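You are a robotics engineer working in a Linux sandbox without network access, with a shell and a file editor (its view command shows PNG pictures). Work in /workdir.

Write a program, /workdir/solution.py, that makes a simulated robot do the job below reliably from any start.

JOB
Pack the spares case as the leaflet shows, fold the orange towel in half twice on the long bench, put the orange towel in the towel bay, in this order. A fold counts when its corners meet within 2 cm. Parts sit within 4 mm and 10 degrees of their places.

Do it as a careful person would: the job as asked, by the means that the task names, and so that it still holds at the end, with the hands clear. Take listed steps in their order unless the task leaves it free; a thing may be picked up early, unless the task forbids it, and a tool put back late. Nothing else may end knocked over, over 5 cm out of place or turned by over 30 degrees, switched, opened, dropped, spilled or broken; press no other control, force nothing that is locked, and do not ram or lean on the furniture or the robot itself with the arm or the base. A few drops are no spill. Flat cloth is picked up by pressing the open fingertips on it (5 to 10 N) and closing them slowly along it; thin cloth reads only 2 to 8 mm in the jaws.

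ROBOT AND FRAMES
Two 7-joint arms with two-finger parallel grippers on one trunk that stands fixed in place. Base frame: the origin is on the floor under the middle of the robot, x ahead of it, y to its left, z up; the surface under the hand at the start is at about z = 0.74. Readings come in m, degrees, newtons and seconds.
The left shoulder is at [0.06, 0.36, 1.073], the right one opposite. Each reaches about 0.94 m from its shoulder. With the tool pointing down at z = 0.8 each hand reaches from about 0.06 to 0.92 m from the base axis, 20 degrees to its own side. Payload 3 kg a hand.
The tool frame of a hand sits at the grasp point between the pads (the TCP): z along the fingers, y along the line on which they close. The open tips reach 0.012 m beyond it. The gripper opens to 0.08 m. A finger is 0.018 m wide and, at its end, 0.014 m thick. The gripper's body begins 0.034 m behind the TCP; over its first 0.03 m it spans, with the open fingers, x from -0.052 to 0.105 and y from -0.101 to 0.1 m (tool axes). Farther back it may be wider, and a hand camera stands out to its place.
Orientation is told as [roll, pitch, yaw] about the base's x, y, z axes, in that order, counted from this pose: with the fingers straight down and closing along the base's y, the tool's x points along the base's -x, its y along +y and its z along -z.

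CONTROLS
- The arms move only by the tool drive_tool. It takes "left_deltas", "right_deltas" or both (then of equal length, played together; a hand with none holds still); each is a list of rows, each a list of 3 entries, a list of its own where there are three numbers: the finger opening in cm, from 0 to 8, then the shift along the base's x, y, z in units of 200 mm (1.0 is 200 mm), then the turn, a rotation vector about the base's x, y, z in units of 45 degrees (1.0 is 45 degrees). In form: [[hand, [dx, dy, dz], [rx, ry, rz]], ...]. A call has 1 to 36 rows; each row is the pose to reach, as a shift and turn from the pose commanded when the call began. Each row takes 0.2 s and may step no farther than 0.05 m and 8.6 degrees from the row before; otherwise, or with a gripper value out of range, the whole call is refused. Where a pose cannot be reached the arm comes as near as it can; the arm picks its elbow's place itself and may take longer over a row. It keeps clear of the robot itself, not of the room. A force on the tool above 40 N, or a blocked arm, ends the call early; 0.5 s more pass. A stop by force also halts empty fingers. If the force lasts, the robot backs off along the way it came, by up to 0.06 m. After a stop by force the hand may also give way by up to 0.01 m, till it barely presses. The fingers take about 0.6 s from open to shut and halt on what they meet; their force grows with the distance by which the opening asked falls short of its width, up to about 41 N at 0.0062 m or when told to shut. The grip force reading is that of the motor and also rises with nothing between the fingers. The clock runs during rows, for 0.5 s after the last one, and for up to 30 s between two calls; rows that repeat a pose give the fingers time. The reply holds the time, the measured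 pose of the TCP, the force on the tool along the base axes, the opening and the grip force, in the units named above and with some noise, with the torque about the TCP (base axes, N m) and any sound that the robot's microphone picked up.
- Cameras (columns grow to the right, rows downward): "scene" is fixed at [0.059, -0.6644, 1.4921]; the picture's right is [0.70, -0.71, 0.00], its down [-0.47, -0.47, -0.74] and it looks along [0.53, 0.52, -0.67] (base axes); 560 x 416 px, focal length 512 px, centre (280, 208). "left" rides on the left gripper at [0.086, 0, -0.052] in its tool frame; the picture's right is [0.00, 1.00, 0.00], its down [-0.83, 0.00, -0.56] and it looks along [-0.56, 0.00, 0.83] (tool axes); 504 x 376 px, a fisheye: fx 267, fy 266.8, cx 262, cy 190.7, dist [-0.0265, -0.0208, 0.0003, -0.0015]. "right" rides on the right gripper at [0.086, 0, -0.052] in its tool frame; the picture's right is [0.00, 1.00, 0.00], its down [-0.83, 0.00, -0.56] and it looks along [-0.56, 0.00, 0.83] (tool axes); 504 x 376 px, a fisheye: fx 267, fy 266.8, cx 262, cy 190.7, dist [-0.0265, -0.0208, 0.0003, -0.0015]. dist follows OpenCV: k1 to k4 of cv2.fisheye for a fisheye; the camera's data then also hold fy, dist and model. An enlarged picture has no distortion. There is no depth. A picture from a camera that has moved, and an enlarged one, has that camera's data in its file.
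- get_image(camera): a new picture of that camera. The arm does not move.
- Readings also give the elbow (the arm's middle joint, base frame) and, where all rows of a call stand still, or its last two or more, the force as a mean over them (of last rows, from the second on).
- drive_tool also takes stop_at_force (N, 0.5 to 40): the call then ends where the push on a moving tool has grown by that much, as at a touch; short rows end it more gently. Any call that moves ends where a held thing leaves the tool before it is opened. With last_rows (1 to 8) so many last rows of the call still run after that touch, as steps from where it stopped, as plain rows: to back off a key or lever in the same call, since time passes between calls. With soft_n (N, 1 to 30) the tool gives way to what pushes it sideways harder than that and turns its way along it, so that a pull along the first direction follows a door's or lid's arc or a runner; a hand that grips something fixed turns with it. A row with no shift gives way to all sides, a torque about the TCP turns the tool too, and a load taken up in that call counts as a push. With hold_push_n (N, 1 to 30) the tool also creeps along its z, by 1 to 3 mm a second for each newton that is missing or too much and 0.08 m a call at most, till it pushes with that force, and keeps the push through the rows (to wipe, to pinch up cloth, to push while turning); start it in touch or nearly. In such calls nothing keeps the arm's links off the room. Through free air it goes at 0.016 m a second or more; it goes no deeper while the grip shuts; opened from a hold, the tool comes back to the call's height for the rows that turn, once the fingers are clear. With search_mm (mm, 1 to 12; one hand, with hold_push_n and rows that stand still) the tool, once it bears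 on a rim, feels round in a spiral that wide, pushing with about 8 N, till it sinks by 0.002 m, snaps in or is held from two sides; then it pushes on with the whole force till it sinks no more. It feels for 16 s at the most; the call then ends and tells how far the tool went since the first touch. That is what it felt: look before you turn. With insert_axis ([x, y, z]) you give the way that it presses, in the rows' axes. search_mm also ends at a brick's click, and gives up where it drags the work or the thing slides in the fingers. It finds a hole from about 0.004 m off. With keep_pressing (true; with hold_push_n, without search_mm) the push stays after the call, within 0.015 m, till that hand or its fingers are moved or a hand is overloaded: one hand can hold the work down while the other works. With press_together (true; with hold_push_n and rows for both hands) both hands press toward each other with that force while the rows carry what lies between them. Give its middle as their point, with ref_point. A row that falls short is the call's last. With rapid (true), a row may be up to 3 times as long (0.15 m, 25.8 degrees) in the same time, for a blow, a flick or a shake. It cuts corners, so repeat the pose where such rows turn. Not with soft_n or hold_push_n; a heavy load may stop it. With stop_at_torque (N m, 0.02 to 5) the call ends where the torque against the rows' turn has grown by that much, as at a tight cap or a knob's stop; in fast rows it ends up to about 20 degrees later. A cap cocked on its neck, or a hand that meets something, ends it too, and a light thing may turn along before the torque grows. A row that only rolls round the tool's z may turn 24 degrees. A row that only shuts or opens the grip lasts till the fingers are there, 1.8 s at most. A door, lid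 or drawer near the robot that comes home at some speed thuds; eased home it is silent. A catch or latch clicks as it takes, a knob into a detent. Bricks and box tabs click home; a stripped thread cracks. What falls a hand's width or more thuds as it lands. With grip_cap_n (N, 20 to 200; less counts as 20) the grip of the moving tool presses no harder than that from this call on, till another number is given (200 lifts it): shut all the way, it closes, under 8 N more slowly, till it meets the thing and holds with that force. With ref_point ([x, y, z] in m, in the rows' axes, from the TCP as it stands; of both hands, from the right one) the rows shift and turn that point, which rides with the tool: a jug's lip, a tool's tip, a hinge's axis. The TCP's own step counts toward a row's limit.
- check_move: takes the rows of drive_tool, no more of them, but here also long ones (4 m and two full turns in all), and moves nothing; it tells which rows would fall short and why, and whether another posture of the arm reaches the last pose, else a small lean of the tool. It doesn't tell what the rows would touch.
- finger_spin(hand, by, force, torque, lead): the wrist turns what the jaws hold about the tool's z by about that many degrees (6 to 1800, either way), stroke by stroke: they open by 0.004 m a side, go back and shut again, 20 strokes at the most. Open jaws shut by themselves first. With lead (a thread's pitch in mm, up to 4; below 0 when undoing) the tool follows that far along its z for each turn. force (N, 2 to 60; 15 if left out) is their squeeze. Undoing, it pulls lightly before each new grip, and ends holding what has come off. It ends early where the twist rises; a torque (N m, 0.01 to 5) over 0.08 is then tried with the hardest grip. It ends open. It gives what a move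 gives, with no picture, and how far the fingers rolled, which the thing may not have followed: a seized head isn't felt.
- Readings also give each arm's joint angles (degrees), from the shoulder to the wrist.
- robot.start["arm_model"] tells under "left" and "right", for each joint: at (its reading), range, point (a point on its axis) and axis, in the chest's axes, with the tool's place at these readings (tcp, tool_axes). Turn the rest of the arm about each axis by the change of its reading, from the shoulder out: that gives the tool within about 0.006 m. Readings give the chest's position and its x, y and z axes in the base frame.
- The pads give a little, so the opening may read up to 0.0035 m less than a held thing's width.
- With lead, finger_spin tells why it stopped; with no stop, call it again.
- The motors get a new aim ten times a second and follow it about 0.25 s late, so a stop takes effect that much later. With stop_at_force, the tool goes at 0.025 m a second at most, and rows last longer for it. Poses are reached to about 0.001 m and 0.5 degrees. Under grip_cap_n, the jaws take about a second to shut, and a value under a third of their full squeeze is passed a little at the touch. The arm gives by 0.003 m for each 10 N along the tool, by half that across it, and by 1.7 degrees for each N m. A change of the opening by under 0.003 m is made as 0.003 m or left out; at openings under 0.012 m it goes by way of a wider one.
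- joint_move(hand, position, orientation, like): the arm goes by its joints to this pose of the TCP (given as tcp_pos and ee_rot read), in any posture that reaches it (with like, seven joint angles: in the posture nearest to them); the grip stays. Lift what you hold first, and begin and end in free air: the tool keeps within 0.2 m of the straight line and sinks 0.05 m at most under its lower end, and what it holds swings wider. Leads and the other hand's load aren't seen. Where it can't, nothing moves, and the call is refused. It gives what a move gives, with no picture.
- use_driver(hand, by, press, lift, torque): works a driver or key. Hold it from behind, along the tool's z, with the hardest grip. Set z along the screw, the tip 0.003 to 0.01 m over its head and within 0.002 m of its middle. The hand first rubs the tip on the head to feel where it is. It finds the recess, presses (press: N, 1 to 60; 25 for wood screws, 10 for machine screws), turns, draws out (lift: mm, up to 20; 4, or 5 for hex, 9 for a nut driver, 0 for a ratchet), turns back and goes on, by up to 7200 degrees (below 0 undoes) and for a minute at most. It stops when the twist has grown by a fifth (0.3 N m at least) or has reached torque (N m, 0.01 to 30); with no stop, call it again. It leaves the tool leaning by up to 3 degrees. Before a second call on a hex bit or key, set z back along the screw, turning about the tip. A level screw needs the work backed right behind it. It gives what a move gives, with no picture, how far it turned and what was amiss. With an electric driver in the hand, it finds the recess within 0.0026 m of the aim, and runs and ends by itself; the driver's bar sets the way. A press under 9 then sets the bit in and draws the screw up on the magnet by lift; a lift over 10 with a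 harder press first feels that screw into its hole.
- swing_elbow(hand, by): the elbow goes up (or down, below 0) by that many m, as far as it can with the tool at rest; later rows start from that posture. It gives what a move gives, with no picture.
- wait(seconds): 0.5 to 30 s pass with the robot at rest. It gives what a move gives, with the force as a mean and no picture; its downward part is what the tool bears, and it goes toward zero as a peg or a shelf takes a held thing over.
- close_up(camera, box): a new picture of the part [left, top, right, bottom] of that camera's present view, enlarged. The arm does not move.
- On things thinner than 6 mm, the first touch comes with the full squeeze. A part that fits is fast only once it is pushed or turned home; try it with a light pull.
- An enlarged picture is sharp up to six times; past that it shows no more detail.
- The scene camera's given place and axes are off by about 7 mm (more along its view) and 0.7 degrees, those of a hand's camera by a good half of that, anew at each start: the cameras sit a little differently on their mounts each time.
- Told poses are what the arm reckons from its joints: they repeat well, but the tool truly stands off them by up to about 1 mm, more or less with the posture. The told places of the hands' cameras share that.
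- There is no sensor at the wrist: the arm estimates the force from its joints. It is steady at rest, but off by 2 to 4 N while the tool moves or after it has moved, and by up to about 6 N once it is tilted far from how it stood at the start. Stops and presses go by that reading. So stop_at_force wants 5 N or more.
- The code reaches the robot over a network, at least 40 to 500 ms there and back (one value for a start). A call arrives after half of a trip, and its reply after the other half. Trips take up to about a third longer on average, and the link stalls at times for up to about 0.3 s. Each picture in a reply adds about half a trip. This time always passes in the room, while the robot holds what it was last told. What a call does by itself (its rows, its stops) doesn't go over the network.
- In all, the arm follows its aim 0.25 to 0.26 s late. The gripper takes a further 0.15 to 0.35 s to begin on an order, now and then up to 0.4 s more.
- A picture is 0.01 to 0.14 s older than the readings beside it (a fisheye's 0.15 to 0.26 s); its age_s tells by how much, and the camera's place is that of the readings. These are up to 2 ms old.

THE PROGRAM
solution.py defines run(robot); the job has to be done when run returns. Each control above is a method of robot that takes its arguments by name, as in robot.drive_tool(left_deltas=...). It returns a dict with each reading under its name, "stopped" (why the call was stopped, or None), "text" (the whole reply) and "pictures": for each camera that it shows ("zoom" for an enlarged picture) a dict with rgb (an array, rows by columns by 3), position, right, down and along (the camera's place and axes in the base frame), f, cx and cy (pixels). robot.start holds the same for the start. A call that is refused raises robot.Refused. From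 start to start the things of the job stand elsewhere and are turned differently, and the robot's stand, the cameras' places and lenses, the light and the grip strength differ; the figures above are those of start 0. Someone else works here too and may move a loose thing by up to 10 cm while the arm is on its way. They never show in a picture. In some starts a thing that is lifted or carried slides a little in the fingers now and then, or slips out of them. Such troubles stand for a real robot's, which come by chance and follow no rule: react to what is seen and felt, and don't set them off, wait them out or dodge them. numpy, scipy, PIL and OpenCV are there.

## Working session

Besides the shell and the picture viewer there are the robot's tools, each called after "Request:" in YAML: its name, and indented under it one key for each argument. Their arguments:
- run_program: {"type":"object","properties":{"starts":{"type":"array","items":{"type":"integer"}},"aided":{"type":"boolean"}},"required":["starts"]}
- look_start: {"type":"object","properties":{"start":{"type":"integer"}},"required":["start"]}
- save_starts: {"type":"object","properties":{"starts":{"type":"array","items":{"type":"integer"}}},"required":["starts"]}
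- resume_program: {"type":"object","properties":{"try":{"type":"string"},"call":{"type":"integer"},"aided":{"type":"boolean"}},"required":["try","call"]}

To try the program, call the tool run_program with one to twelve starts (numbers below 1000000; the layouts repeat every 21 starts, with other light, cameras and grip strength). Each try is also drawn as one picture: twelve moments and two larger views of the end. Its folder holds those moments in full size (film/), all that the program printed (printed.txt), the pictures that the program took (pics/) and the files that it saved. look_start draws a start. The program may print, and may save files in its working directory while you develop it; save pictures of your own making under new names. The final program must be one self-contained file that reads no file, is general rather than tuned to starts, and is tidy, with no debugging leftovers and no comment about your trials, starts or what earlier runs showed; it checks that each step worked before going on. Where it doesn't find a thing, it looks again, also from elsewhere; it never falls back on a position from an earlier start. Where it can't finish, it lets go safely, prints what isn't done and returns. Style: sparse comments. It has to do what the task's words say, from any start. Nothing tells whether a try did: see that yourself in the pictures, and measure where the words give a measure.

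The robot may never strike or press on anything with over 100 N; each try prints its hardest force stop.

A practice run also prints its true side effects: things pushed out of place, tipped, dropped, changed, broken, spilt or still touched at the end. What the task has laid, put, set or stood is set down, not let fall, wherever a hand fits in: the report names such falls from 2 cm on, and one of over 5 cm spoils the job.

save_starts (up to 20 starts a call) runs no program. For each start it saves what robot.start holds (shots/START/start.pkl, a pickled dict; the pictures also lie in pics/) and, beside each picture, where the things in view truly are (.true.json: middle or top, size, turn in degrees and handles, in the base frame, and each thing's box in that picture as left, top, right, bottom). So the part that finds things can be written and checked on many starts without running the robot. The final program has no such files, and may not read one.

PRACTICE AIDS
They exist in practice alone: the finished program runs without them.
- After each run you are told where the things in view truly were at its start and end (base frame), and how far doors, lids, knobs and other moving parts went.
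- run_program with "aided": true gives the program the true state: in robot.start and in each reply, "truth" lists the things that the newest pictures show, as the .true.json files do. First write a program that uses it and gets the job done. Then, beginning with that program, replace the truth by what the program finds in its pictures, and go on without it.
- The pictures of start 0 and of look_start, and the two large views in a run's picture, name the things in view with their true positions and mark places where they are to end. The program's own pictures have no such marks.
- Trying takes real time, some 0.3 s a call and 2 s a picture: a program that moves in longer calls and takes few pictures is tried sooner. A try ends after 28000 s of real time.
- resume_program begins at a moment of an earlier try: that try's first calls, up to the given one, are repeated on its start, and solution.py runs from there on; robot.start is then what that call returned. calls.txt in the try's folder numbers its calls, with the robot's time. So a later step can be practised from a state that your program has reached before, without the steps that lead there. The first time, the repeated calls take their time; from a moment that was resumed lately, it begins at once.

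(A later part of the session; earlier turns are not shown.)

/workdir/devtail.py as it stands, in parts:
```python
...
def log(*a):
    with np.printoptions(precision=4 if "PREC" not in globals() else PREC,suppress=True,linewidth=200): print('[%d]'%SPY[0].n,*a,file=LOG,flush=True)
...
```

Request:
run_program:
  starts: [10,12,1]
  aided: true

```text
start 10: the program ran to its end; ended at 779 s after 346 calls; force stops 0; side effects: none; picture: runs/056_start10/film.png
truly, at the start (base frame, m): yellow spares case middle [0.541, -0.5, 0.755], turned 154.0 degrees; green grease pot middle [0.505, 0.188, 0.764], turned -163.0 degrees; orange seal pot middle [0.437, 0.019, 0.755], turned -176.0 degrees; blue line spool middle [0.342, 0.073, 0.759], turned 31.0 degrees; teal defog bottle middle [0.7, 0.202, 0.754], turned -88.0 degrees; marker beacon middle [0.615, 0.135, 0.779], turned 48.0 degrees; black valve stopper middle [0.609, 0.081, 0.763], turned -161.0 degrees; brass valve insert middle [0.557, 0.061, 0.76], turned 10.0 degrees; pink mouthpiece middle [0.576, 0.248, 0.751], turned -174.0 degrees; purple torch battery middle [0.695, 0.066, 0.749], turned -13.0 degrees; inflator nipple middle [0.515, 0.068, 0.769], turned 118.0 degrees; orange towel middle [0.604, -0.104, 0.756], its own corners [[0.584, -0.166, 0.743], [0.504, -0.104, 0.757], [0.556, 0.004, 0.743], [0.736, -0.166, 0.776]], 44% lying open; long bench top [0.699, -0.69, 0.74], turned -90.0 degrees; towel bay top [0.505, -0.573, 0.745], turned 154.0 degrees; spares board middle [0.505, 0.14, 0.748], turned -90.0 degrees
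truly, at the end (base frame, m): yellow spares case middle [0.541, -0.5, 0.755], turned 154.0 degrees; green grease pot middle [0.505, 0.188, 0.764], turned -163.0 degrees; orange seal pot middle [0.56, -0.463, 0.765], turned -111.0 degrees; blue line spool middle [0.342, 0.073, 0.759], turned 31.0 degrees; teal defog bottle middle [0.58, -0.409, 0.779], turned -128.0 degrees; marker beacon middle [0.615, 0.135, 0.779], turned 48.0 degrees; black valve stopper middle [0.609, 0.081, 0.763], turned -161.0 degrees; brass valve insert middle [0.557, 0.061, 0.76], turned 10.0 degrees; pink mouthpiece middle [0.636, -0.437, 0.764], turned 149.0 degrees; purple torch battery middle [0.74, 0.122, 0.749], turned 77.0 degrees; inflator nipple middle [0.545, -0.338, 0.766], turned 124.0 degrees; orange towel middle [0.604, -0.104, 0.756], its own corners [[0.584, -0.166, 0.743], [0.504, -0.104, 0.757], [0.556, 0.004, 0.743], [0.736, -0.166, 0.776]], 44% lying open; long bench top [0.699, -0.69, 0.74], turned -90.0 degrees; towel bay top [0.505, -0.573, 0.745], turned 154.0 degrees
truly, parts that move: door lever turns from 0 (shut) to 40 (open) degrees: -0 at the start, -0 to -0 on the way, -0 at the end

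start 12: the program ran to its end; ended at 566 s after 273 calls; force stops 0; side effects: none; picture: runs/056_start12/film.png
truly, at the start (base frame, m): yellow spares case middle [0.501, -0.447, 0.755], turned 16.0 degrees; green grease pot middle [0.415, 0.239, 0.761], turned -99.0 degrees; orange seal pot middle [0.331, 0.107, 0.768], turned -10.0 degrees; blue line spool middle [0.389, 0.058, 0.759], turned -19.0 degrees; teal defog bottle middle [0.383, 0.119, 0.782], turned 10.0 degrees; marker beacon middle [0.445, 0.033, 0.751], turned -175.0 degrees; black valve stopper middle [0.438, 0.139, 0.763], turned 140.0 degrees; brass valve insert middle [0.593, 0.132, 0.76], turned -153.0 degrees; pink mouthpiece middle [0.519, 0.216, 0.767], turned 2.0 degrees; purple torch battery middle [0.269, 0.164, 0.749], turned 93.0 degrees; inflator nipple middle [0.593, 0.029, 0.748], turned -176.0 degrees; orange towel middle [0.549, -0.131, 0.764], its own corners [[0.534, -0.178, 0.743], [0.465, -0.107, 0.752], [0.5, -0.048, 0.772], [0.589, -0.218, 0.748]], 26% lying open; long bench top [0.649, -0.69, 0.74], turned -90.0 degrees; towel bay top [0.479, -0.368, 0.745], turned 16.0 degrees; spares board middle [0.467, 0.145, 0.748], turned -90.0 degrees
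truly, at the end (base frame, m): yellow spares case middle [0.501, -0.447, 0.755], turned 16.0 degrees; green grease pot middle [0.415, 0.239, 0.761], turned -99.0 degrees; orange seal pot middle [0.331, 0.107, 0.768], turned -10.0 degrees; blue line spool middle [0.389, 0.058, 0.759], turned -19.0 degrees; teal defog bottle middle [0.383, 0.119, 0.782], turned 10.0 degrees; marker beacon middle [0.587, -0.526, 0.776], turned -58.0 degrees; black valve stopper middle [0.438, 0.139, 0.763], turned 140.0 degrees; brass valve insert middle [0.593, 0.132, 0.76], turned -153.0 degrees; pink mouthpiece middle [0.471, -0.558, 0.764], turned -164.0 degrees; purple torch battery middle [0.475, -0.606, 0.777], turned 61.0 degrees; inflator nipple middle [0.605, -0.569, 0.766], turned -67.0 degrees; orange towel middle [0.549, -0.131, 0.764], its own corners [[0.534, -0.178, 0.743], [0.465, -0.107, 0.752], [0.5, -0.048, 0.772], [0.589, -0.218, 0.748]], 26% lying open; long bench top [0.649, -0.69, 0.74], turned -90.0 degrees; towel bay top [0.479, -0.368, 0.745], turned 16.0 degrees

start 1: the program crashed; ended at 1232 s after 545 calls; force stops 0; side effects: none; picture: runs/056_start1/film.png
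truly, at the start (base frame, m): yellow spares case middle [0.591, -0.452, 0.755], turned -88.0 degrees; green grease pot middle [0.566, 0.153, 0.764], turned -1.0 degrees; orange seal pot middle [0.564, 0.021, 0.755], turned -2.0 degrees; blue line spool middle [0.392, 0.113, 0.759], turned -48.0 degrees; teal defog bottle middle [0.751, 0.107, 0.754], turned -92.0 degrees; marker beacon middle [0.425, 0.216, 0.779], turned -69.0 degrees; black valve stopper middle [0.691, 0.033, 0.754], turned -153.0 degrees; brass valve insert middle [0.678, 0.244, 0.751], turned 164.0 degrees; pink mouthpiece middle [0.554, 0.218, 0.767], turned 84.0 degrees; purple torch battery middle [0.697, 0.151, 0.78], turned -88.0 degrees; inflator nipple middle [0.545, 0.107, 0.769], turned -176.0 degrees; orange towel middle [0.641, -0.125, 0.761], its own corners [[0.598, -0.162, 0.743], [0.564, -0.066, 0.752], [0.622, -0.03, 0.782], [0.74, -0.242, 0.743]], 37% lying open; long bench top [0.749, -0.69, 0.74], turned -90.0 degrees; towel bay top [0.673, -0.449, 0.745], turned -88.0 degrees; spares board middle [0.555, 0.14, 0.748], turned -90.0 degrees
truly, at the end (base frame, m): yellow spares case middle [0.591, -0.452, 0.755], turned -88.0 degrees; green grease pot middle [0.567, 0.151, 0.764], turned 0.0 degrees; orange seal pot middle [0.575, 0.022, 0.755], turned -2.0 degrees; blue line spool middle [0.392, 0.113, 0.759], turned -48.0 degrees; teal defog bottle middle [0.83, -0.138, 0.754], turned 113.0 degrees; marker beacon middle [0.425, 0.216, 0.779], turned -69.0 degrees; black valve stopper middle [0.445, -0.433, 0.76], turned -75.0 degrees; brass valve insert middle [0.445, -0.483, 0.757], turned 82.0 degrees; pink mouthpiece middle [0.576, 0.214, 0.759], turned 75.0 degrees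; purple torch battery middle [0.697, 0.152, 0.78], turned -88.0 degrees; inflator nipple middle [0.545, 0.108, 0.769], turned -176.0 degrees; orange towel middle [0.641, -0.125, 0.761], its own corners [[0.598, -0.162, 0.743], [0.564, -0.066, 0.752], [0.622, -0.03, 0.782], [0.74, -0.242, 0.743]], 37% lying open; long bench top [0.749, -0.69, 0.74], turned -90.0 degrees; towel bay top [0.673, -0.449, 0.745], turned -88.0 degrees; spares board middle [0.555, 0.141, 0.748], turned -90.0 degrees; spares leaflet middle [0.981, -0.182, 0.873], turned -100.0 degrees
truly, parts that move: door lever turns from 0 (shut) to 40 (open) degrees: -0 at the start, -0 to -0 on the way, -0 at the end
Traceback (most recent call last):
  File "solution.py", line 2368, in run
    if not part or part.tilt()>60 or sh.key in ('pink','steel','purple'): packer.pack(sh)
                                                                          ~~~~~~~~~~~^^^^
  File "solution.py", line 2323, in g
    try: r=f(*a,**k)
           ~^^^^^^^^
  File "solution.py", line 1764, in pack
    self.search(shape)
    ~~~~~~~~~~~^^^^^^^
  File "solution.py", line 2323, in g
    try: r=f(*a,**k)
           ~^^^^^^^^
  File "solution.py", line 1593, in search
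    raise Trouble(f"the {shape.name} is not in sight")
<run_path>.Trouble: the valve stopper is not in sight
```

```bash
cd /workdir && cat > lg.sh <<'E'
#!/bin/bash
# compact log: lg.sh run [from] [to]
sed -e 's/c\[[^]]*\] //; s/ odds 0.00//; s/ sup [0-9.]* |/ |/; s/  */ /g; s/\[ /[/g; s/ \]/]/g' /workdir/runs/$1/log.txt | awk -v a=${2:-0} -v b=${3:-99999} '{n=substr($1,2)+0; if(n>=a&&n<=b) print}' | cut -c1-150
E
chmod +x lg.sh; ./lg.sh 056_start10 27 | grep -v "confirm.*err \[-\?[01]\.\?[0-9]\? -\?[01]\.\?[0-9]\? -\?[01]\.\?[0-9]\?\] ttilt 0$" | head -120
```

```text
[33] case sup 0.62 shift [-2.1 1.2] -0.05 [0.4 1.9]
[33] PLAN t=54 seal pot right cost 0.57 hold [6. 0. 40.] pitch 70 w 30.8 bench [0.438 -0. 0.761] [0.437 -0.134 0.78]
[35] confirm seal pot tilt 89.4 sc 0.92 con 0.69 m 0.71 odds -0.05 | err [0.7 0.5 0.1] ttilt 90
[37] picked 29.9
[41] held seal pot tilt 2.6 | err [0.3 0.6 -3.1] ttilt 1 shift(tool) [-4.3 -0.6 1.4] swing 3.0 con 0.73
[44] placed seal pot tilt 0.3 | err [2. -4.1 -0.4] ttilt 0
[44] PLAN t=82 seal pot right cost 0.00 hold [0. 0. 34.] pitch 0 w 30.8 case [0.44 -0.14 0.774] [0.56 -0.461 0.779]
[48] picked 30.2
[52] held seal pot tilt 0.2 | err [0. 1.4 0.6] ttilt 1 shift(tool) [-0.2 -0.3 -1.3] swing 0.3 con 0.69
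[53] case sup 0.37 shift [0.3 -0.5] 0.02 [0.8 1.4]
[57] placed seal pot tilt 0.0 | err [-0.1 1.2 0.] ttilt 0
[58] PACKED seal pot t=106
[58] PLAN t=106 mouthpiece left cost 0.65 hold [0. 6. 36.] pitch 62 w 30.0 bench [0.575 0.264 0.759] [0.4 -0.026 0.776]
[61] confirm mouthpiece tilt 85.0 sc 1.00 con 0.57 m 1.22 odds -0.05 | err [0.2 0.3 0.1] ttilt 84
[63] picked 31.9
[67] held mouthpiece tilt 6.0 | err [-0.1 -1.1 2.8] ttilt 2 shift(tool) [0.6 -0. -1.2] swing 6.3 con 0.39
[69] lower left 3.8 [-2.4, 0.7, 1.5] stopped in row 4 (left hand): the force on the tool changed by as much
[71] held mouthpiece tilt 0.2 | err [0.5 -1.9 3.1] ttilt 8 shift(tool) [0.1 -0. -0.1] swing 0.1 con 0.40
[73] lower left 4.1 [-1.8, 0.9, 1.4] stopped in row 4 (left hand): the force on the tool changed by as much
[75] held mouthpiece tilt 0.2 | err [-0.2 -1.9 2.9] ttilt 8 shift(tool) [-0.2 -0. -0.1] swing 0.0 con 0.42
[77] lower left 3.7 [-1.5, 0.4, 0.5] stopped in row 4 (left hand): the force on the tool changed by as much
[77] TROUBLE in place : the part does not go down
[83] SEARCH mouthpiece
[89] find mouthpiece mouthpiece tilt 84.5 sc 1.01 con 0.62 m 1.12 odds -0.05 | err [0.7 0.2 0.5] ttilt 84
[89] confirm defog bottle tilt 90.6 sc 1.15 con 0.81 m 0.97 odds -0.05 | err [0.4 0.1 -0.1] ttilt 90
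[89] PLAN t=171 mouthpiece left cost 0.61 hold [0. 6. 28.] pitch 55 w 30.0 bench [0.576 0.255 0.759] [0.4 -0.026 0.768]
[91] confirm mouthpiece tilt 85.0 sc 1.01 con 0.58 m 1.22 odds -0.05 | err [0.9 0.1 0.1] ttilt 84
[93] picked 31.6
[97] held mouthpiece tilt 17.7 | err [1.6 1.3 -2.6] ttilt 9 shift(tool) [-2.7 -0.1 5.6] swing 17.9 con 0.38
[100] placed mouthpiece tilt 0.3 | err [4.9 6. 0.6] ttilt 0
[100] PLAN t=199 mouthpiece right cost 0.01 hold [0. 0. 32.] pitch 0 w 16.4 case [0.4 -0.02 0.772] [0.637 -0.437 0.777]
[104] confirm mouthpiece tilt 0.0 sc 0.27 con 0.08 m 0.47 | err [4.6 5.6 0.6] ttilt 0
[104] find mouthpiece mouthpiece tilt 0.1 sc 1.03 con 0.64 m 0.98 | err [0.4 0.5 1.2] ttilt 0
[104] not picked 32.2
[104] PLAN t=211 mouthpiece right cost 0.01 hold [0. 0. 32.] pitch 0 w 16.4 case [0.395 -0.025 0.773] [0.637 -0.437 0.777]
[108] picked 14.5
[112] held mouthpiece tilt 0.1 | err [0.2 0.1 -0.3] ttilt 2 shift(tool) [-0.2 0.1 0.9] swing 0.3 con 0.33
[113] case sup 0.43 shift [-0.1 -0.1] -0.02 [0.7 1.3]
[117] placed mouthpiece tilt 0.0 | err [0.5 -0.2 0.5] ttilt 0
[118] PACKED mouthpiece t=239
[118] PLAN t=239 defog bottle left cost 0.15 hold [6. 0. 40.] pitch 70 w 27.6 bench [0.706 0.202 0.76] [0.455 -0.024 0.78]
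[122] confirm defog bottle tilt 89.2 sc 1.02 con 0.74 m 0.81 odds -0.05 | err [1. 0.2 0.7] ttilt 90
[124] picked 26.4
[128] held defog bottle tilt 2.1 | err [-1.1 -0.8 5.1] ttilt 2 shift(tool) [3. 0.5 -0.2] swing 2.0 con 0.53
[130] lower left 5.4 [-1.4, 1.9, 1.6] stopped in row 5 (left hand): the force on the tool changed by as much
[132] held defog bottle tilt 0.3 | err [-0.3 -0.7 3.] ttilt 1 shift(tool) [-1.4 -0.3 1.] swing 0.1 con 0.63
[134] lower left 3.6 [-3.4, 2.0, 1.0] stopped in row 4 (left hand): the force on the tool changed by as much
[136] held defog bottle tilt 5.5 | err [0.1 0. 6.4] ttilt 1 shift(tool) [3.4 -0.1 0.3] swing 5.5 con 0.70
[138] lower left 7.6 [-2.2, 1.6, 1.0] stopped in row 4 (left hand): the force on the tool changed by as much
[138] TROUBLE in place : the part does not go down
[144] SEARCH defog bottle
[150] find defog bottle defog bottle tilt 89.4 sc 1.14 con 0.78 m 1.03 odds -0.05 | err [-0.2 0.5 0.3] ttilt 90
[150] confirm torch battery tilt 90.0 sc 1.14 con 0.76 m 1.07 odds -0.05 | err [-0.6 0.1 -0.3] ttilt 90
[150] PLAN t=311 defog bottle left cost 0.21 hold [6. 0. 32.] pitch 62 w 27.6 bench [0.694 0.202 0.761] [0.455 -0.024 0.772]
[152] confirm defog bottle tilt 88.8 sc 1.01 con 0.76 m 0.78 odds -0.05 | err [1.6 0. 1.4] ttilt 90
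[154] picked 26.4
[158] held defog bottle tilt 1.3 | err [-0.8 -0.7 2.] ttilt 1 shift(tool) [1.4 -0.1 0.4] swing 1.2 con 0.75
[160] lower left 2.2 [-2.1, 1.2, 0.9] stopped in row 4 (left hand): the force on the tool changed by as much
[162] held defog bottle tilt 0.6 | err [-0.5 -0.3 1.7] ttilt 0 shift(tool) [0.1 0.4 0.3] swing 0.5 con 0.72
[164] lower left 2.2 [-3.5, 2.4, 0.7] stopped in row 4 (left hand): the force on the tool changed by as much
[166] held defog bottle tilt 1.3 | err [0.1 0.1 2.5] ttilt 1 shift(tool) [0.3 -0.3 0.2] swing 0.9 con 0.77
[170] placed defog bottle tilt 0.3 | err [0.7 -0.2 2.6] ttilt 0
[170] PLAN t=354 defog bottle right cost 0.00 hold [0. 0. 40.] pitch 0 w 27.6 case [0.461 -0.02 0.782] [0.579 -0.409 0.785]
[176] picked 27.0
[180] held defog bottle tilt 0.1 | err [-0.3 0.3 0.] ttilt 0 shift(tool) [-0. 0.2 0.1] swing 0.2 con 0.67
[181] case sup 0.48 shift [0.1 0.1] 0.02 [0.8 1.4]
[184] placed defog bottle tilt 0.0 | err [-0.9 0.1 0.5] ttilt 0
[185] PACKED defog bottle t=385
[185] PLAN t=385 inflator nipple right cost 0.30 hold [0. 0. 42.] pitch 0 w 8.8 case [0.515 0.068 0.79] [0.545 -0.339 0.787]
[189] picked 7.8
[193] held inflator nipple tilt 0.2 | err [-0.1 1.3 1.1] ttilt 1 shift(tool) [-0.1 -0.2 -0.4] swing 0.1 con 0.47
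[194] case sup 0.32 shift [0.2 1.2] 0.00 [1. 2.6]
[198] placed inflator nipple tilt 0.0 | err [-0.1 0.7 0.5] ttilt 0
[199] PACKED inflator nipple t=412
[202] END VIEW torch battery 1 left
[205] END VIEW torch battery -1 left
[205] PLAN t=428 torch battery left cost 0.54 hold [8. 0. 18.] pitch 90 w 18.0 bench [0.709 0.065 0.757] [0.453 -0.085 0.757]
[207] confirm torch battery tilt 93.9 sc 1.01 con 0.69 m 0.94 odds -0.05 | err [-2.5 0.4 2.3] ttilt 90
[209] picked 16.8
[213] held torch battery tilt 81.6 | err [-2.9 1.4 4.2] ttilt 94 shift(tool) [0.4 0.5 -1.5] swing 8.3 con 0.54
[213] TROUBLE in place : the part has slid too far in the fingers
[218] SEARCH torch battery
[224] find torch battery torch battery tilt 89.3 sc 1.17 con 0.78 m 1.09 odds -0.05 | err [0.3 -0.2 0.7] ttilt 90
[224] PLAN t=477 torch battery left cost 0.52 hold [8. 0. 14.] pitch 90 w 18.0 bench [0.714 0.064 0.757] [0.457 -0.086 0.757]
[226] confirm torch battery tilt 88.3 sc 1.05 con 0.69 m 1.03 odds -0.05 | err [0.3 -0.3 0.6] ttilt 90
[228] picked 17.1
[232] held torch battery tilt 90.5 | err [0. 0.5 0.5] ttilt 86 shift(tool) [-0.2 0.3 1.4] swing 0.3 con 0.62
[232] TROUBLE in place : the part has slid too far in the fingers
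[237] SEARCH torch battery
[243] find torch battery torch battery tilt 89.1 sc 1.17 con 0.78 m 1.08 odds -0.05 | err [-0.2 0.5 0.8] ttilt 90
[243] PLAN t=523 torch battery left cost 1.02 hold [8. 0. 36.] pitch 105 w 18.0 bench [0.692 0.066 0.758] [0.436 -0.079 0.757]
[245] confirm torch battery tilt 87.9 sc 1.06 con 0.70 m 1.02 odds -0.05 | err [0. 0.2 1.4] ttilt 90
[247] picked 17.1
[251] held torch battery tilt 89.4 | err [0.4 -0.3 0.3] ttilt 88 shift(tool) [-0.4 0.3 0.7] swing 0.5 con 0.57
[251] TROUBLE in place : the part has slid too far in the fingers
[256] SEARCH torch battery
[262] find torch battery torch battery tilt 89.3 sc 1.15 con 0.77 m 1.08 odds -0.05 | err [0.2 -0.2 0.4] ttilt 90
[262] PLAN t=571 torch battery left cost 1.03 hold [8. 0. 14.] pitch 90 w 18.0 bench [0.714 0.064 0.757] [0.457 -0.086 0.757]
[264] confirm torch battery tilt 88.0 sc 1.05 con 0.69 m 1.02 odds -0.05 | err [0.1 -0.3 1.1] ttilt 90
[266] TROUBLE in pick : the part is not gripped
[268] SEARCH torch battery
[274] find torch battery torch battery tilt 89.0 sc 1.18 con 0.81 m 1.07 odds -0.05 | err [-0.1 0.7 0.9] ttilt 90
[274] PLAN t=598 torch battery left cost 0.42 hold [8. 0. 32.] pitch 90 w 18.0 bench [0.745 0.127 0.758] [0.44 -0.08 0.757]
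[276] confirm torch battery tilt 89.0 sc 1.01 con 0.68 m 0.96 odds -0.05 | err [0.1 0.9 1.] ttilt 90
[278] picked 16.8
[282] held torch battery tilt 89.0 | err [0.8 -0.5 0.5] ttilt 89 shift(tool) [-0.1 0. 0.7] swing 0.8 con 0.56
[282] TROUBLE in place : the part has slid too far in the fingers
[287] SEARCH torch battery
[293] find torch battery torch battery tilt 89.2 sc 1.18 con 0.80 m 1.08 odds -0.05 | err [0.5 0.7 0.8] ttilt 90
[293] PLAN t=644 torch battery left cost 0.45 hold [8. 0. 38.] pitch 90 w 18.0 bench [0.738 0.124 0.758] [0.435 -0.078 0.757]
[295] confirm torch battery tilt 90.1 sc 1.01 con 0.68 m 0.94 odds -0.05 | err [1.6 0.6 -0.5] ttilt 90
[297] picked 17.1
[301] held torch battery tilt 88.9 | err [1.4 -0.3 -0.6] ttilt 90 shift(tool) [-0. 0.2 0.2] swing 0.7 con 0.51
[301] TROUBLE in place : the part has slid too far in the fingers
[306] SEARCH torch battery
[312] find torch battery torch battery tilt 89.5 sc 1.19 con 0.81 m 1.08 odds -0.05 | err [-0.3 0.7 -0.1] ttilt 90
[312] PLAN t=691 torch battery left cost 0.51 hold [8. 0. 24.] pitch 90 w 18.0 bench [0.752 0.122 0.757] [0.448 -0.083 0.757]
[314] confirm torch battery tilt 88.5 sc 1.03 con 0.68 m 0.99 odds -0.05 | err [-0.3 0.4 1.1] ttilt 90
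[316] picked 16.8
[320] held torch battery tilt 89.0 | err [0.4 0.5 -0.3] ttilt 89 shift(tool) [-0.1 0.3 0.7] swing 0.7 con 0.61
```

```bash
cd /workdir; ls; wc -l src/*.py
```

```text
__pycache__
build.py
devlib.py
devtail.py
dv.py
exp_cloth.py
exp_collect.py
exp_p1.py
exp_p2.py
exp_r1.py
exp_s1.py
exp_t1.py
exp_t10.py
exp_t11.py
exp_t12.py
exp_t13.py
exp_t14.py
exp_t15.py
exp_t16.py
exp_t17.py
exp_t18.py
exp_t19.py
exp_t2.py
exp_t20.py
exp_t21.py
exp_t3.py
exp_t4.py
exp_t5.py
exp_t6.py
exp_t7.py
exp_t8.py
exp_t9.py
lg.sh
mont.py
packlog.py
pics
runs
shots
sol.py
solution.py
src
start0
tmp
   413 src/00_core.py
    87 src/10_edges.py
    40 src/12_colours.py
    57 src/15_calibrate.py
   203 src/20_shapes.py
    67 src/30_site.py
   179 src/35_survey.py
   229 src/40_finding.py
   215 src/50_planning.py
   261 src/55_packing.py
   125 src/60_cloth.py
   375 src/70_towel.py
  2251 total
```

```bash
cd /workdir; cat src/55_packing.py
```

```text
# ---------------------------------------------------------------- packing the case

class Packer:
    """Takes the parts to their pockets, by way of the bench where one move will not do."""

    def __init__(self, rig, site):
        self.rig, self.site = rig, site
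        self.packed, self.shunned, self.phantoms = set(), [], []
        self.last_seen, self.case_known = {}, False

    # Keeping track of the parts and the case

    def note(self, shape, part):
        site = self.site
        self.packed.discard(shape)
        if not part:
            self.last_seen[shape] = site.parts.pop(shape).centre if shape in site.parts else self.last_seen.get(shape)
            return
        seat = site.seat(shape)
        askew = 0 if shape.round else 90 - abs(90 - angle(part.axes[:, 0], seat.axes[:, 0]))
        if norm(part.centre - seat.centre) < 0.005 and max(part.tilt(), askew) < 7:
            self.packed.add(shape)
        site.parts[shape] = part

    def update(self, views, middle, reach):
        """Check the known parts against some pictures, and seek the others in them."""
        for view in views:
            weigh(view, self.site)
        for part in self.phantoms:
            explain(part, views)
        for shape in sorted(SHAPES, key=lambda shape: (shape not in self.packed, MATERIALS.index(shape.key))):
            part = self.site.parts.get(shape)
            if part and shape not in self.packed and sum(view.sees(view.project(part.skin())).all() for view in views) > 1:
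                part = confirm(part, self.site, views)
                self.note(shape, part)
            if not part:
                part = find_part(shape, self.site, views, middle, reach)
                self.note(shape, part)
            if part:
                explain(part, views)

    def survey(self):
        rig, site = self.rig, self.site
        middle = at(site.board.centre, BENCH + 0.02) + 0.04 * site.bench.axes[:, 0]
        views = circle(rig, "left", middle, 0.4, [middle + k * 0.11 * site.board.axes[:, 1] for k in (-1, 1)], 0.2)
        site.board, _ = snap_slab(site.board, views, rectangle(BOARD_HALF, BOARD_TOP), [0.008, 0.004, 0.002, 0.0015],
                                  mount=rig.mount["left"])
        self.update(views, site.board.centre, 0.36)

    def survey_case(self):
        rig, site = self.rig, self.site
        for attempt in range(3):
            if attempt:
                self.move_case(find_case(Mosaic(overview(rig)), site.bench) or site.case)
            middle = at(site.case.world(FOAM_MIDDLE), FOAM)
            views = circle(rig, "right", middle, 0.3, [middle], 0.13)
            for view in views:
                hide_parts(view, site.parts.values())
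            mount = rig.mount["right"].copy()
            case, support = fit_case(site.case, views, [shape for shape in SHAPES if shape not in self.packed], 0.03,
                                     None if self.packed else mount)
            if support > 0.4:
                rig.mount["right"], self.case_known = mount, True
                return self.move_case(case)
        raise Trouble("the case is not in sight")

    def move_case(self, case):
        old, self.site.case = self.site.case, case
        for shape, part in self.site.parts.items():
            if old.distance(part.centre) < 0:
                self.site.parts[shape] = part.carried((old.centre, old.axes), (case.centre, case.axes))

    def search(self, shape):
        """Look where a part was last seen, then farther and farther from there."""
        site = self.site
        last = self.last_seen.get(shape)
        last = at(site.board.centre if last is None else last, BENCH + 0.02)
        places = [at(site.bench.world([x, y, 0]), BENCH + 0.02) for x in np.arange(-0.82, 0.2, 0.25) for y in (-0.29, -0.05)]
        for place in [last] + sorted(places, key=lambda place: norm(place - last)):
            hand = "left" if place[1] > 0 else "right"
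            if norm((place - SHOULDER[hand])[:2]) < 0.9:
                self.update(circle(self.rig, hand, place, 0.33, [place], 0.17), place, 0.24)
            if shape in site.parts:
                return
        raise Trouble(f"the {shape.name} is not in sight")

    def glance(self, hand, part):
        """Look closely at a part and note where it is now."""
        shape = part.shape
        view = self.rig.look(hand, part.centre, shape.height / 2 + 0.025)
        weigh(view, self.site)
        hide_parts(view, [other for other in self.site.parts.values() if other.shape is not shape], part.centre)
        found = confirm(part, self.site, [view]) or find_part(shape, self.site, [view], part.centre, 0.05)
        self.note(shape, found)
        return found

    # Moving

    def travel(self, hand, terrain, pose, lift, load=np.zeros((0, 3)), grip=None):
        """Cross over all that is on the bench, no higher than need be, and stop at least some way above a pose."""
        rig, start, routes = self.rig, self.rig.pose(hand), []
        points = np.r_[terrain.SKIN + 0.06 * terrain.WAYS, load]
        (middle,), (turned,) = route(hand, start, pose, [0.5])
        for pull in (0, 0.1, 0.2):
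            stops = [start, (middle - pull * self.site.bench.axes[:, 1], turned), pose]
            p, R = (np.concatenate(stack) for stack in zip(*[route(hand, *leg, np.linspace(0, 1, 20))
                                                            for leg in zip(stops, stops[1:])]))
            height = 0.025 - terrain.headroom(points @ R.transpose(0, 2, 1) + p[:, None] * [1, 1, 0])[:, 1].min()
            routes.append((height + 0.4 * pull, height, stops))
        _, height, (start, middle, end) = min(routes, key=lambda option: option[0])
        hover = max(pose[0][2] + lift, TALLEST - (points @ pose[1][2]).min())
        if start[0][2] < height - 0.01:
            self.rise(hand, height - start[0][2])
            if len(load):
                self.check_grip(hand)
        stops = [(at(middle[0], max(height, (start[0][2] + hover) / 2)), middle[1]), (at(end[0], max(height, hover)), end[1])]
        stops += [(at(end[0], hover), end[1])] * int(height > hover + 0.02)
        rig.go({hand: stops}, grip=grip, rest=1)

    def lower(self, hand, pose, above=0.0, force=8):
        """Go over a pose, at least some way above it, and gently down; returns how far short the hand was held up."""
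        rig, (p, R) = self.rig, pose
        for _ in range(2):
            start = rig.pose(hand)
            top = max(start[0][2] - p[2], above)
            over = at(start[0], p[2] + top), start[1]
            count = int(rows_needed(hand, over, (p + top * UP, R))) + 1
            poses = [over, *zip(*route(hand, over, (p + top * UP, R), np.arange(1, count + 1) / count))]
            heights = np.r_[np.arange(top - 0.005, 0.008, -0.005), np.arange(min(top, 0.008) - 0.002, 0, -0.002), 0]
            poses += [(p + height * UP, R) for height in heights]
            if not rig.drive({hand: [(*stop, rig.asked[hand]) for stop in poses]}, stop_at_force=force):
                return 0.0
            above = 0.0
        return rig.pose(hand)[0][2] - p[2]

    def rise(self, hand, by):
        p, R = self.rig.pose(hand)
        self.rig.move(hand, (p + min(by, 0.012) * UP, R), (p + by * UP, R), rest=1)

    def holding(self, hand):
        return self.rig.asked[hand] == 0 and self.rig.opening(hand) > 0.003

    def check_grip(self, hand):
        if not self.holding(hand):
            raise Trouble("the part has slipped out")

    def pick(self, part, terrain, move):
        """Returns the gripped part in the tool's frame, or None if it is not where it was thought to be."""
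        rig, hand, shape = self.rig, move.hand, part.shape
        rig.park(OTHER[hand])
        self.travel(hand, terrain, move.pose, 0.06, grip=move.hold.girth[0] + 2 * PLAY)
        found = self.glance(hand, part)
        if not found or shape in self.packed or norm(found.centre - part.centre) > 0.006 or angle(found.axis, part.axis) > 12:
            return None
        change = turn(swing(part.axis, found.axis)) if shape.round else found.axes @ part.axes.T
        move.pose = found.centre + change @ (move.pose[0] - part.centre), change @ move.pose[1]
        if self.lower(hand, move.pose) > 0.003:
            raise Trouble("something is in the way")
        rig.set_grip([hand], [0, 0])
        if not move.hold.width[0] - 0.005 < rig.opening(hand) < move.hold.girth[0] + 0.004:
            raise Trouble("the part is not gripped")
        p, R = rig.pose(hand)
        square = swing(found.axis, found.axis - R[:, 1] * (found.axis @ R[:, 1]))
        return found.moved(np.r_[R[:, 1] * ((p - found.centre) @ R[:, 1]), square]).carried((p, R), ORIGIN)

    def measure(self, hand, held, into_case):
        """Look at the part in the hand and at the case below it; returns the part in the tool's frame."""
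        rig, site, shape = self.rig, self.site, held.shape
        self.check_grip(hand)
        pose = rig.pose(hand)
        part = held.carried(ORIGIN, pose)
        view = rig.look(hand, part.centre, shape.height / 2 + 0.018)
        hide_parts(view, site.parts.values(), part.centre)
        part = fit_held(part, view)
        if not part:
            raise Trouble("the part does not show in the hand")
        if into_case:
            view = rig.look(hand, at(site.seat(shape).centre, FOAM), 0.075)
            hide_parts(view, [part, *site.parts.values()])
            case, support = snap_slab(site.case, [view], foam_edges([shape for shape in SHAPES if shape not in self.packed]),
                                      [0.003, 0.002, 0.0015], yellowness, firm=True)
            self.case_known = support > 0.3
            if not self.case_known:
                raise Trouble("the case has moved")
            self.move_case(case)
        return part.carried(pose, ORIGIN)

    def aim(self, move, terrain, held):
        """The pose in which to let go of a part, given how it sits in the hand."""
        goals = pocket_goals(self.site, held.shape) if move.goals.in_case else move.goals
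        hold = Holds(held.local(np.zeros((1, 3))), held.axes.T[None], move.hold.width, move.hold.girth, 0)
        p, R = (stack[0] for stack in hold.poses(goals.centres, goals.axes))
        cost = goals.costs(move.hand, terrain, hold, lenient=True)[0]
        cost += 0.02 * angle(R[..., 0], move.goal[1][:, 0]) + 10 * norm((p - move.goal[0])[:, :2])
        if cost.min() > 2.5:
            raise Trouble("the part has slid too far in the fingers")
        return p[cost.argmin()], R[cost.argmin()]

    def place(self, held, terrain, move):
        """Carry a gripped part to its goal; returns it as let go."""
        rig, hand, into_case = self.rig, move.hand, move.goals.in_case

        def gap():
            return (FOAM if into_case else BENCH) + 0.006 - held.carried(ORIGIN, move.goal).bottom()

        self.travel(hand, terrain, move.goal, 0.03, held.skin())
        for _ in range(3):
            self.check_grip(hand)
            self.lower(hand, (move.goal[0] + gap() * UP, move.goal[1]))
            held = self.measure(hand, held, into_case)
            move.goal = self.aim(move, terrain, held)
            if self.lower(hand, move.goal, gap() - 0.002, 6) < 0.002:
                break
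        else:
            raise Trouble("the part does not go down")
        self.check_grip(hand)
        part = held.carried(ORIGIN, rig.pose(hand))
        rig.set_grip([hand], [move.hold.girth[0] + 2 * move.goals.play] * 2)
        self.rise(hand, 0.065)
        return self.site.seat(part.shape) if into_case else part

    def give_up(self, shape, terrain, move):
        """Put a part that is still in the hand back where it came from, and forget where it is."""
        rig, hand = self.rig, move.hand
        if self.holding(hand) and rig.miss(hand, *move.pose) > 0.005:
            self.travel(hand, terrain, move.pose, 0.03, box_corners([-0.02] * 3, [0.02, 0.02, 0.06]))
            self.lower(hand, move.pose, force=6)
        self.note(shape, None)
        if rig.asked[hand] == 0:
            self.last_seen[shape] = rig.pose(hand)[0]
            rig.set_grip([hand], [move.hold.girth[0] + 2 * PLAY] * 2)
        self.rise(hand, 0.08)
        self.shunned.append(move.pose)

    def transfer(self, shape):
        part, terrain = self.site.parts[shape], Terrain(self.site, shape)
        move = plan_move(self.site, terrain, part, self.shunned)
        if not move:
            self.note(shape, None)
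            return
        try:
            held = self.pick(part, terrain, move)
            if held:
                del self.site.parts[shape]
                part = self.site.parts[shape] = self.place(held, terrain, move)
                if move.goals.in_case:
                    self.glance(move.hand, part)
        except Trouble:
            self.give_up(shape, terrain, move)

    def pack(self, shape):
        for _ in range(8):
            if not self.case_known:
                self.survey_case()
            if shape not in self.site.parts:
                self.search(shape)
            if shape not in self.packed:
                self.transfer(shape)
            if shape in self.packed:
                return True
        return False
```

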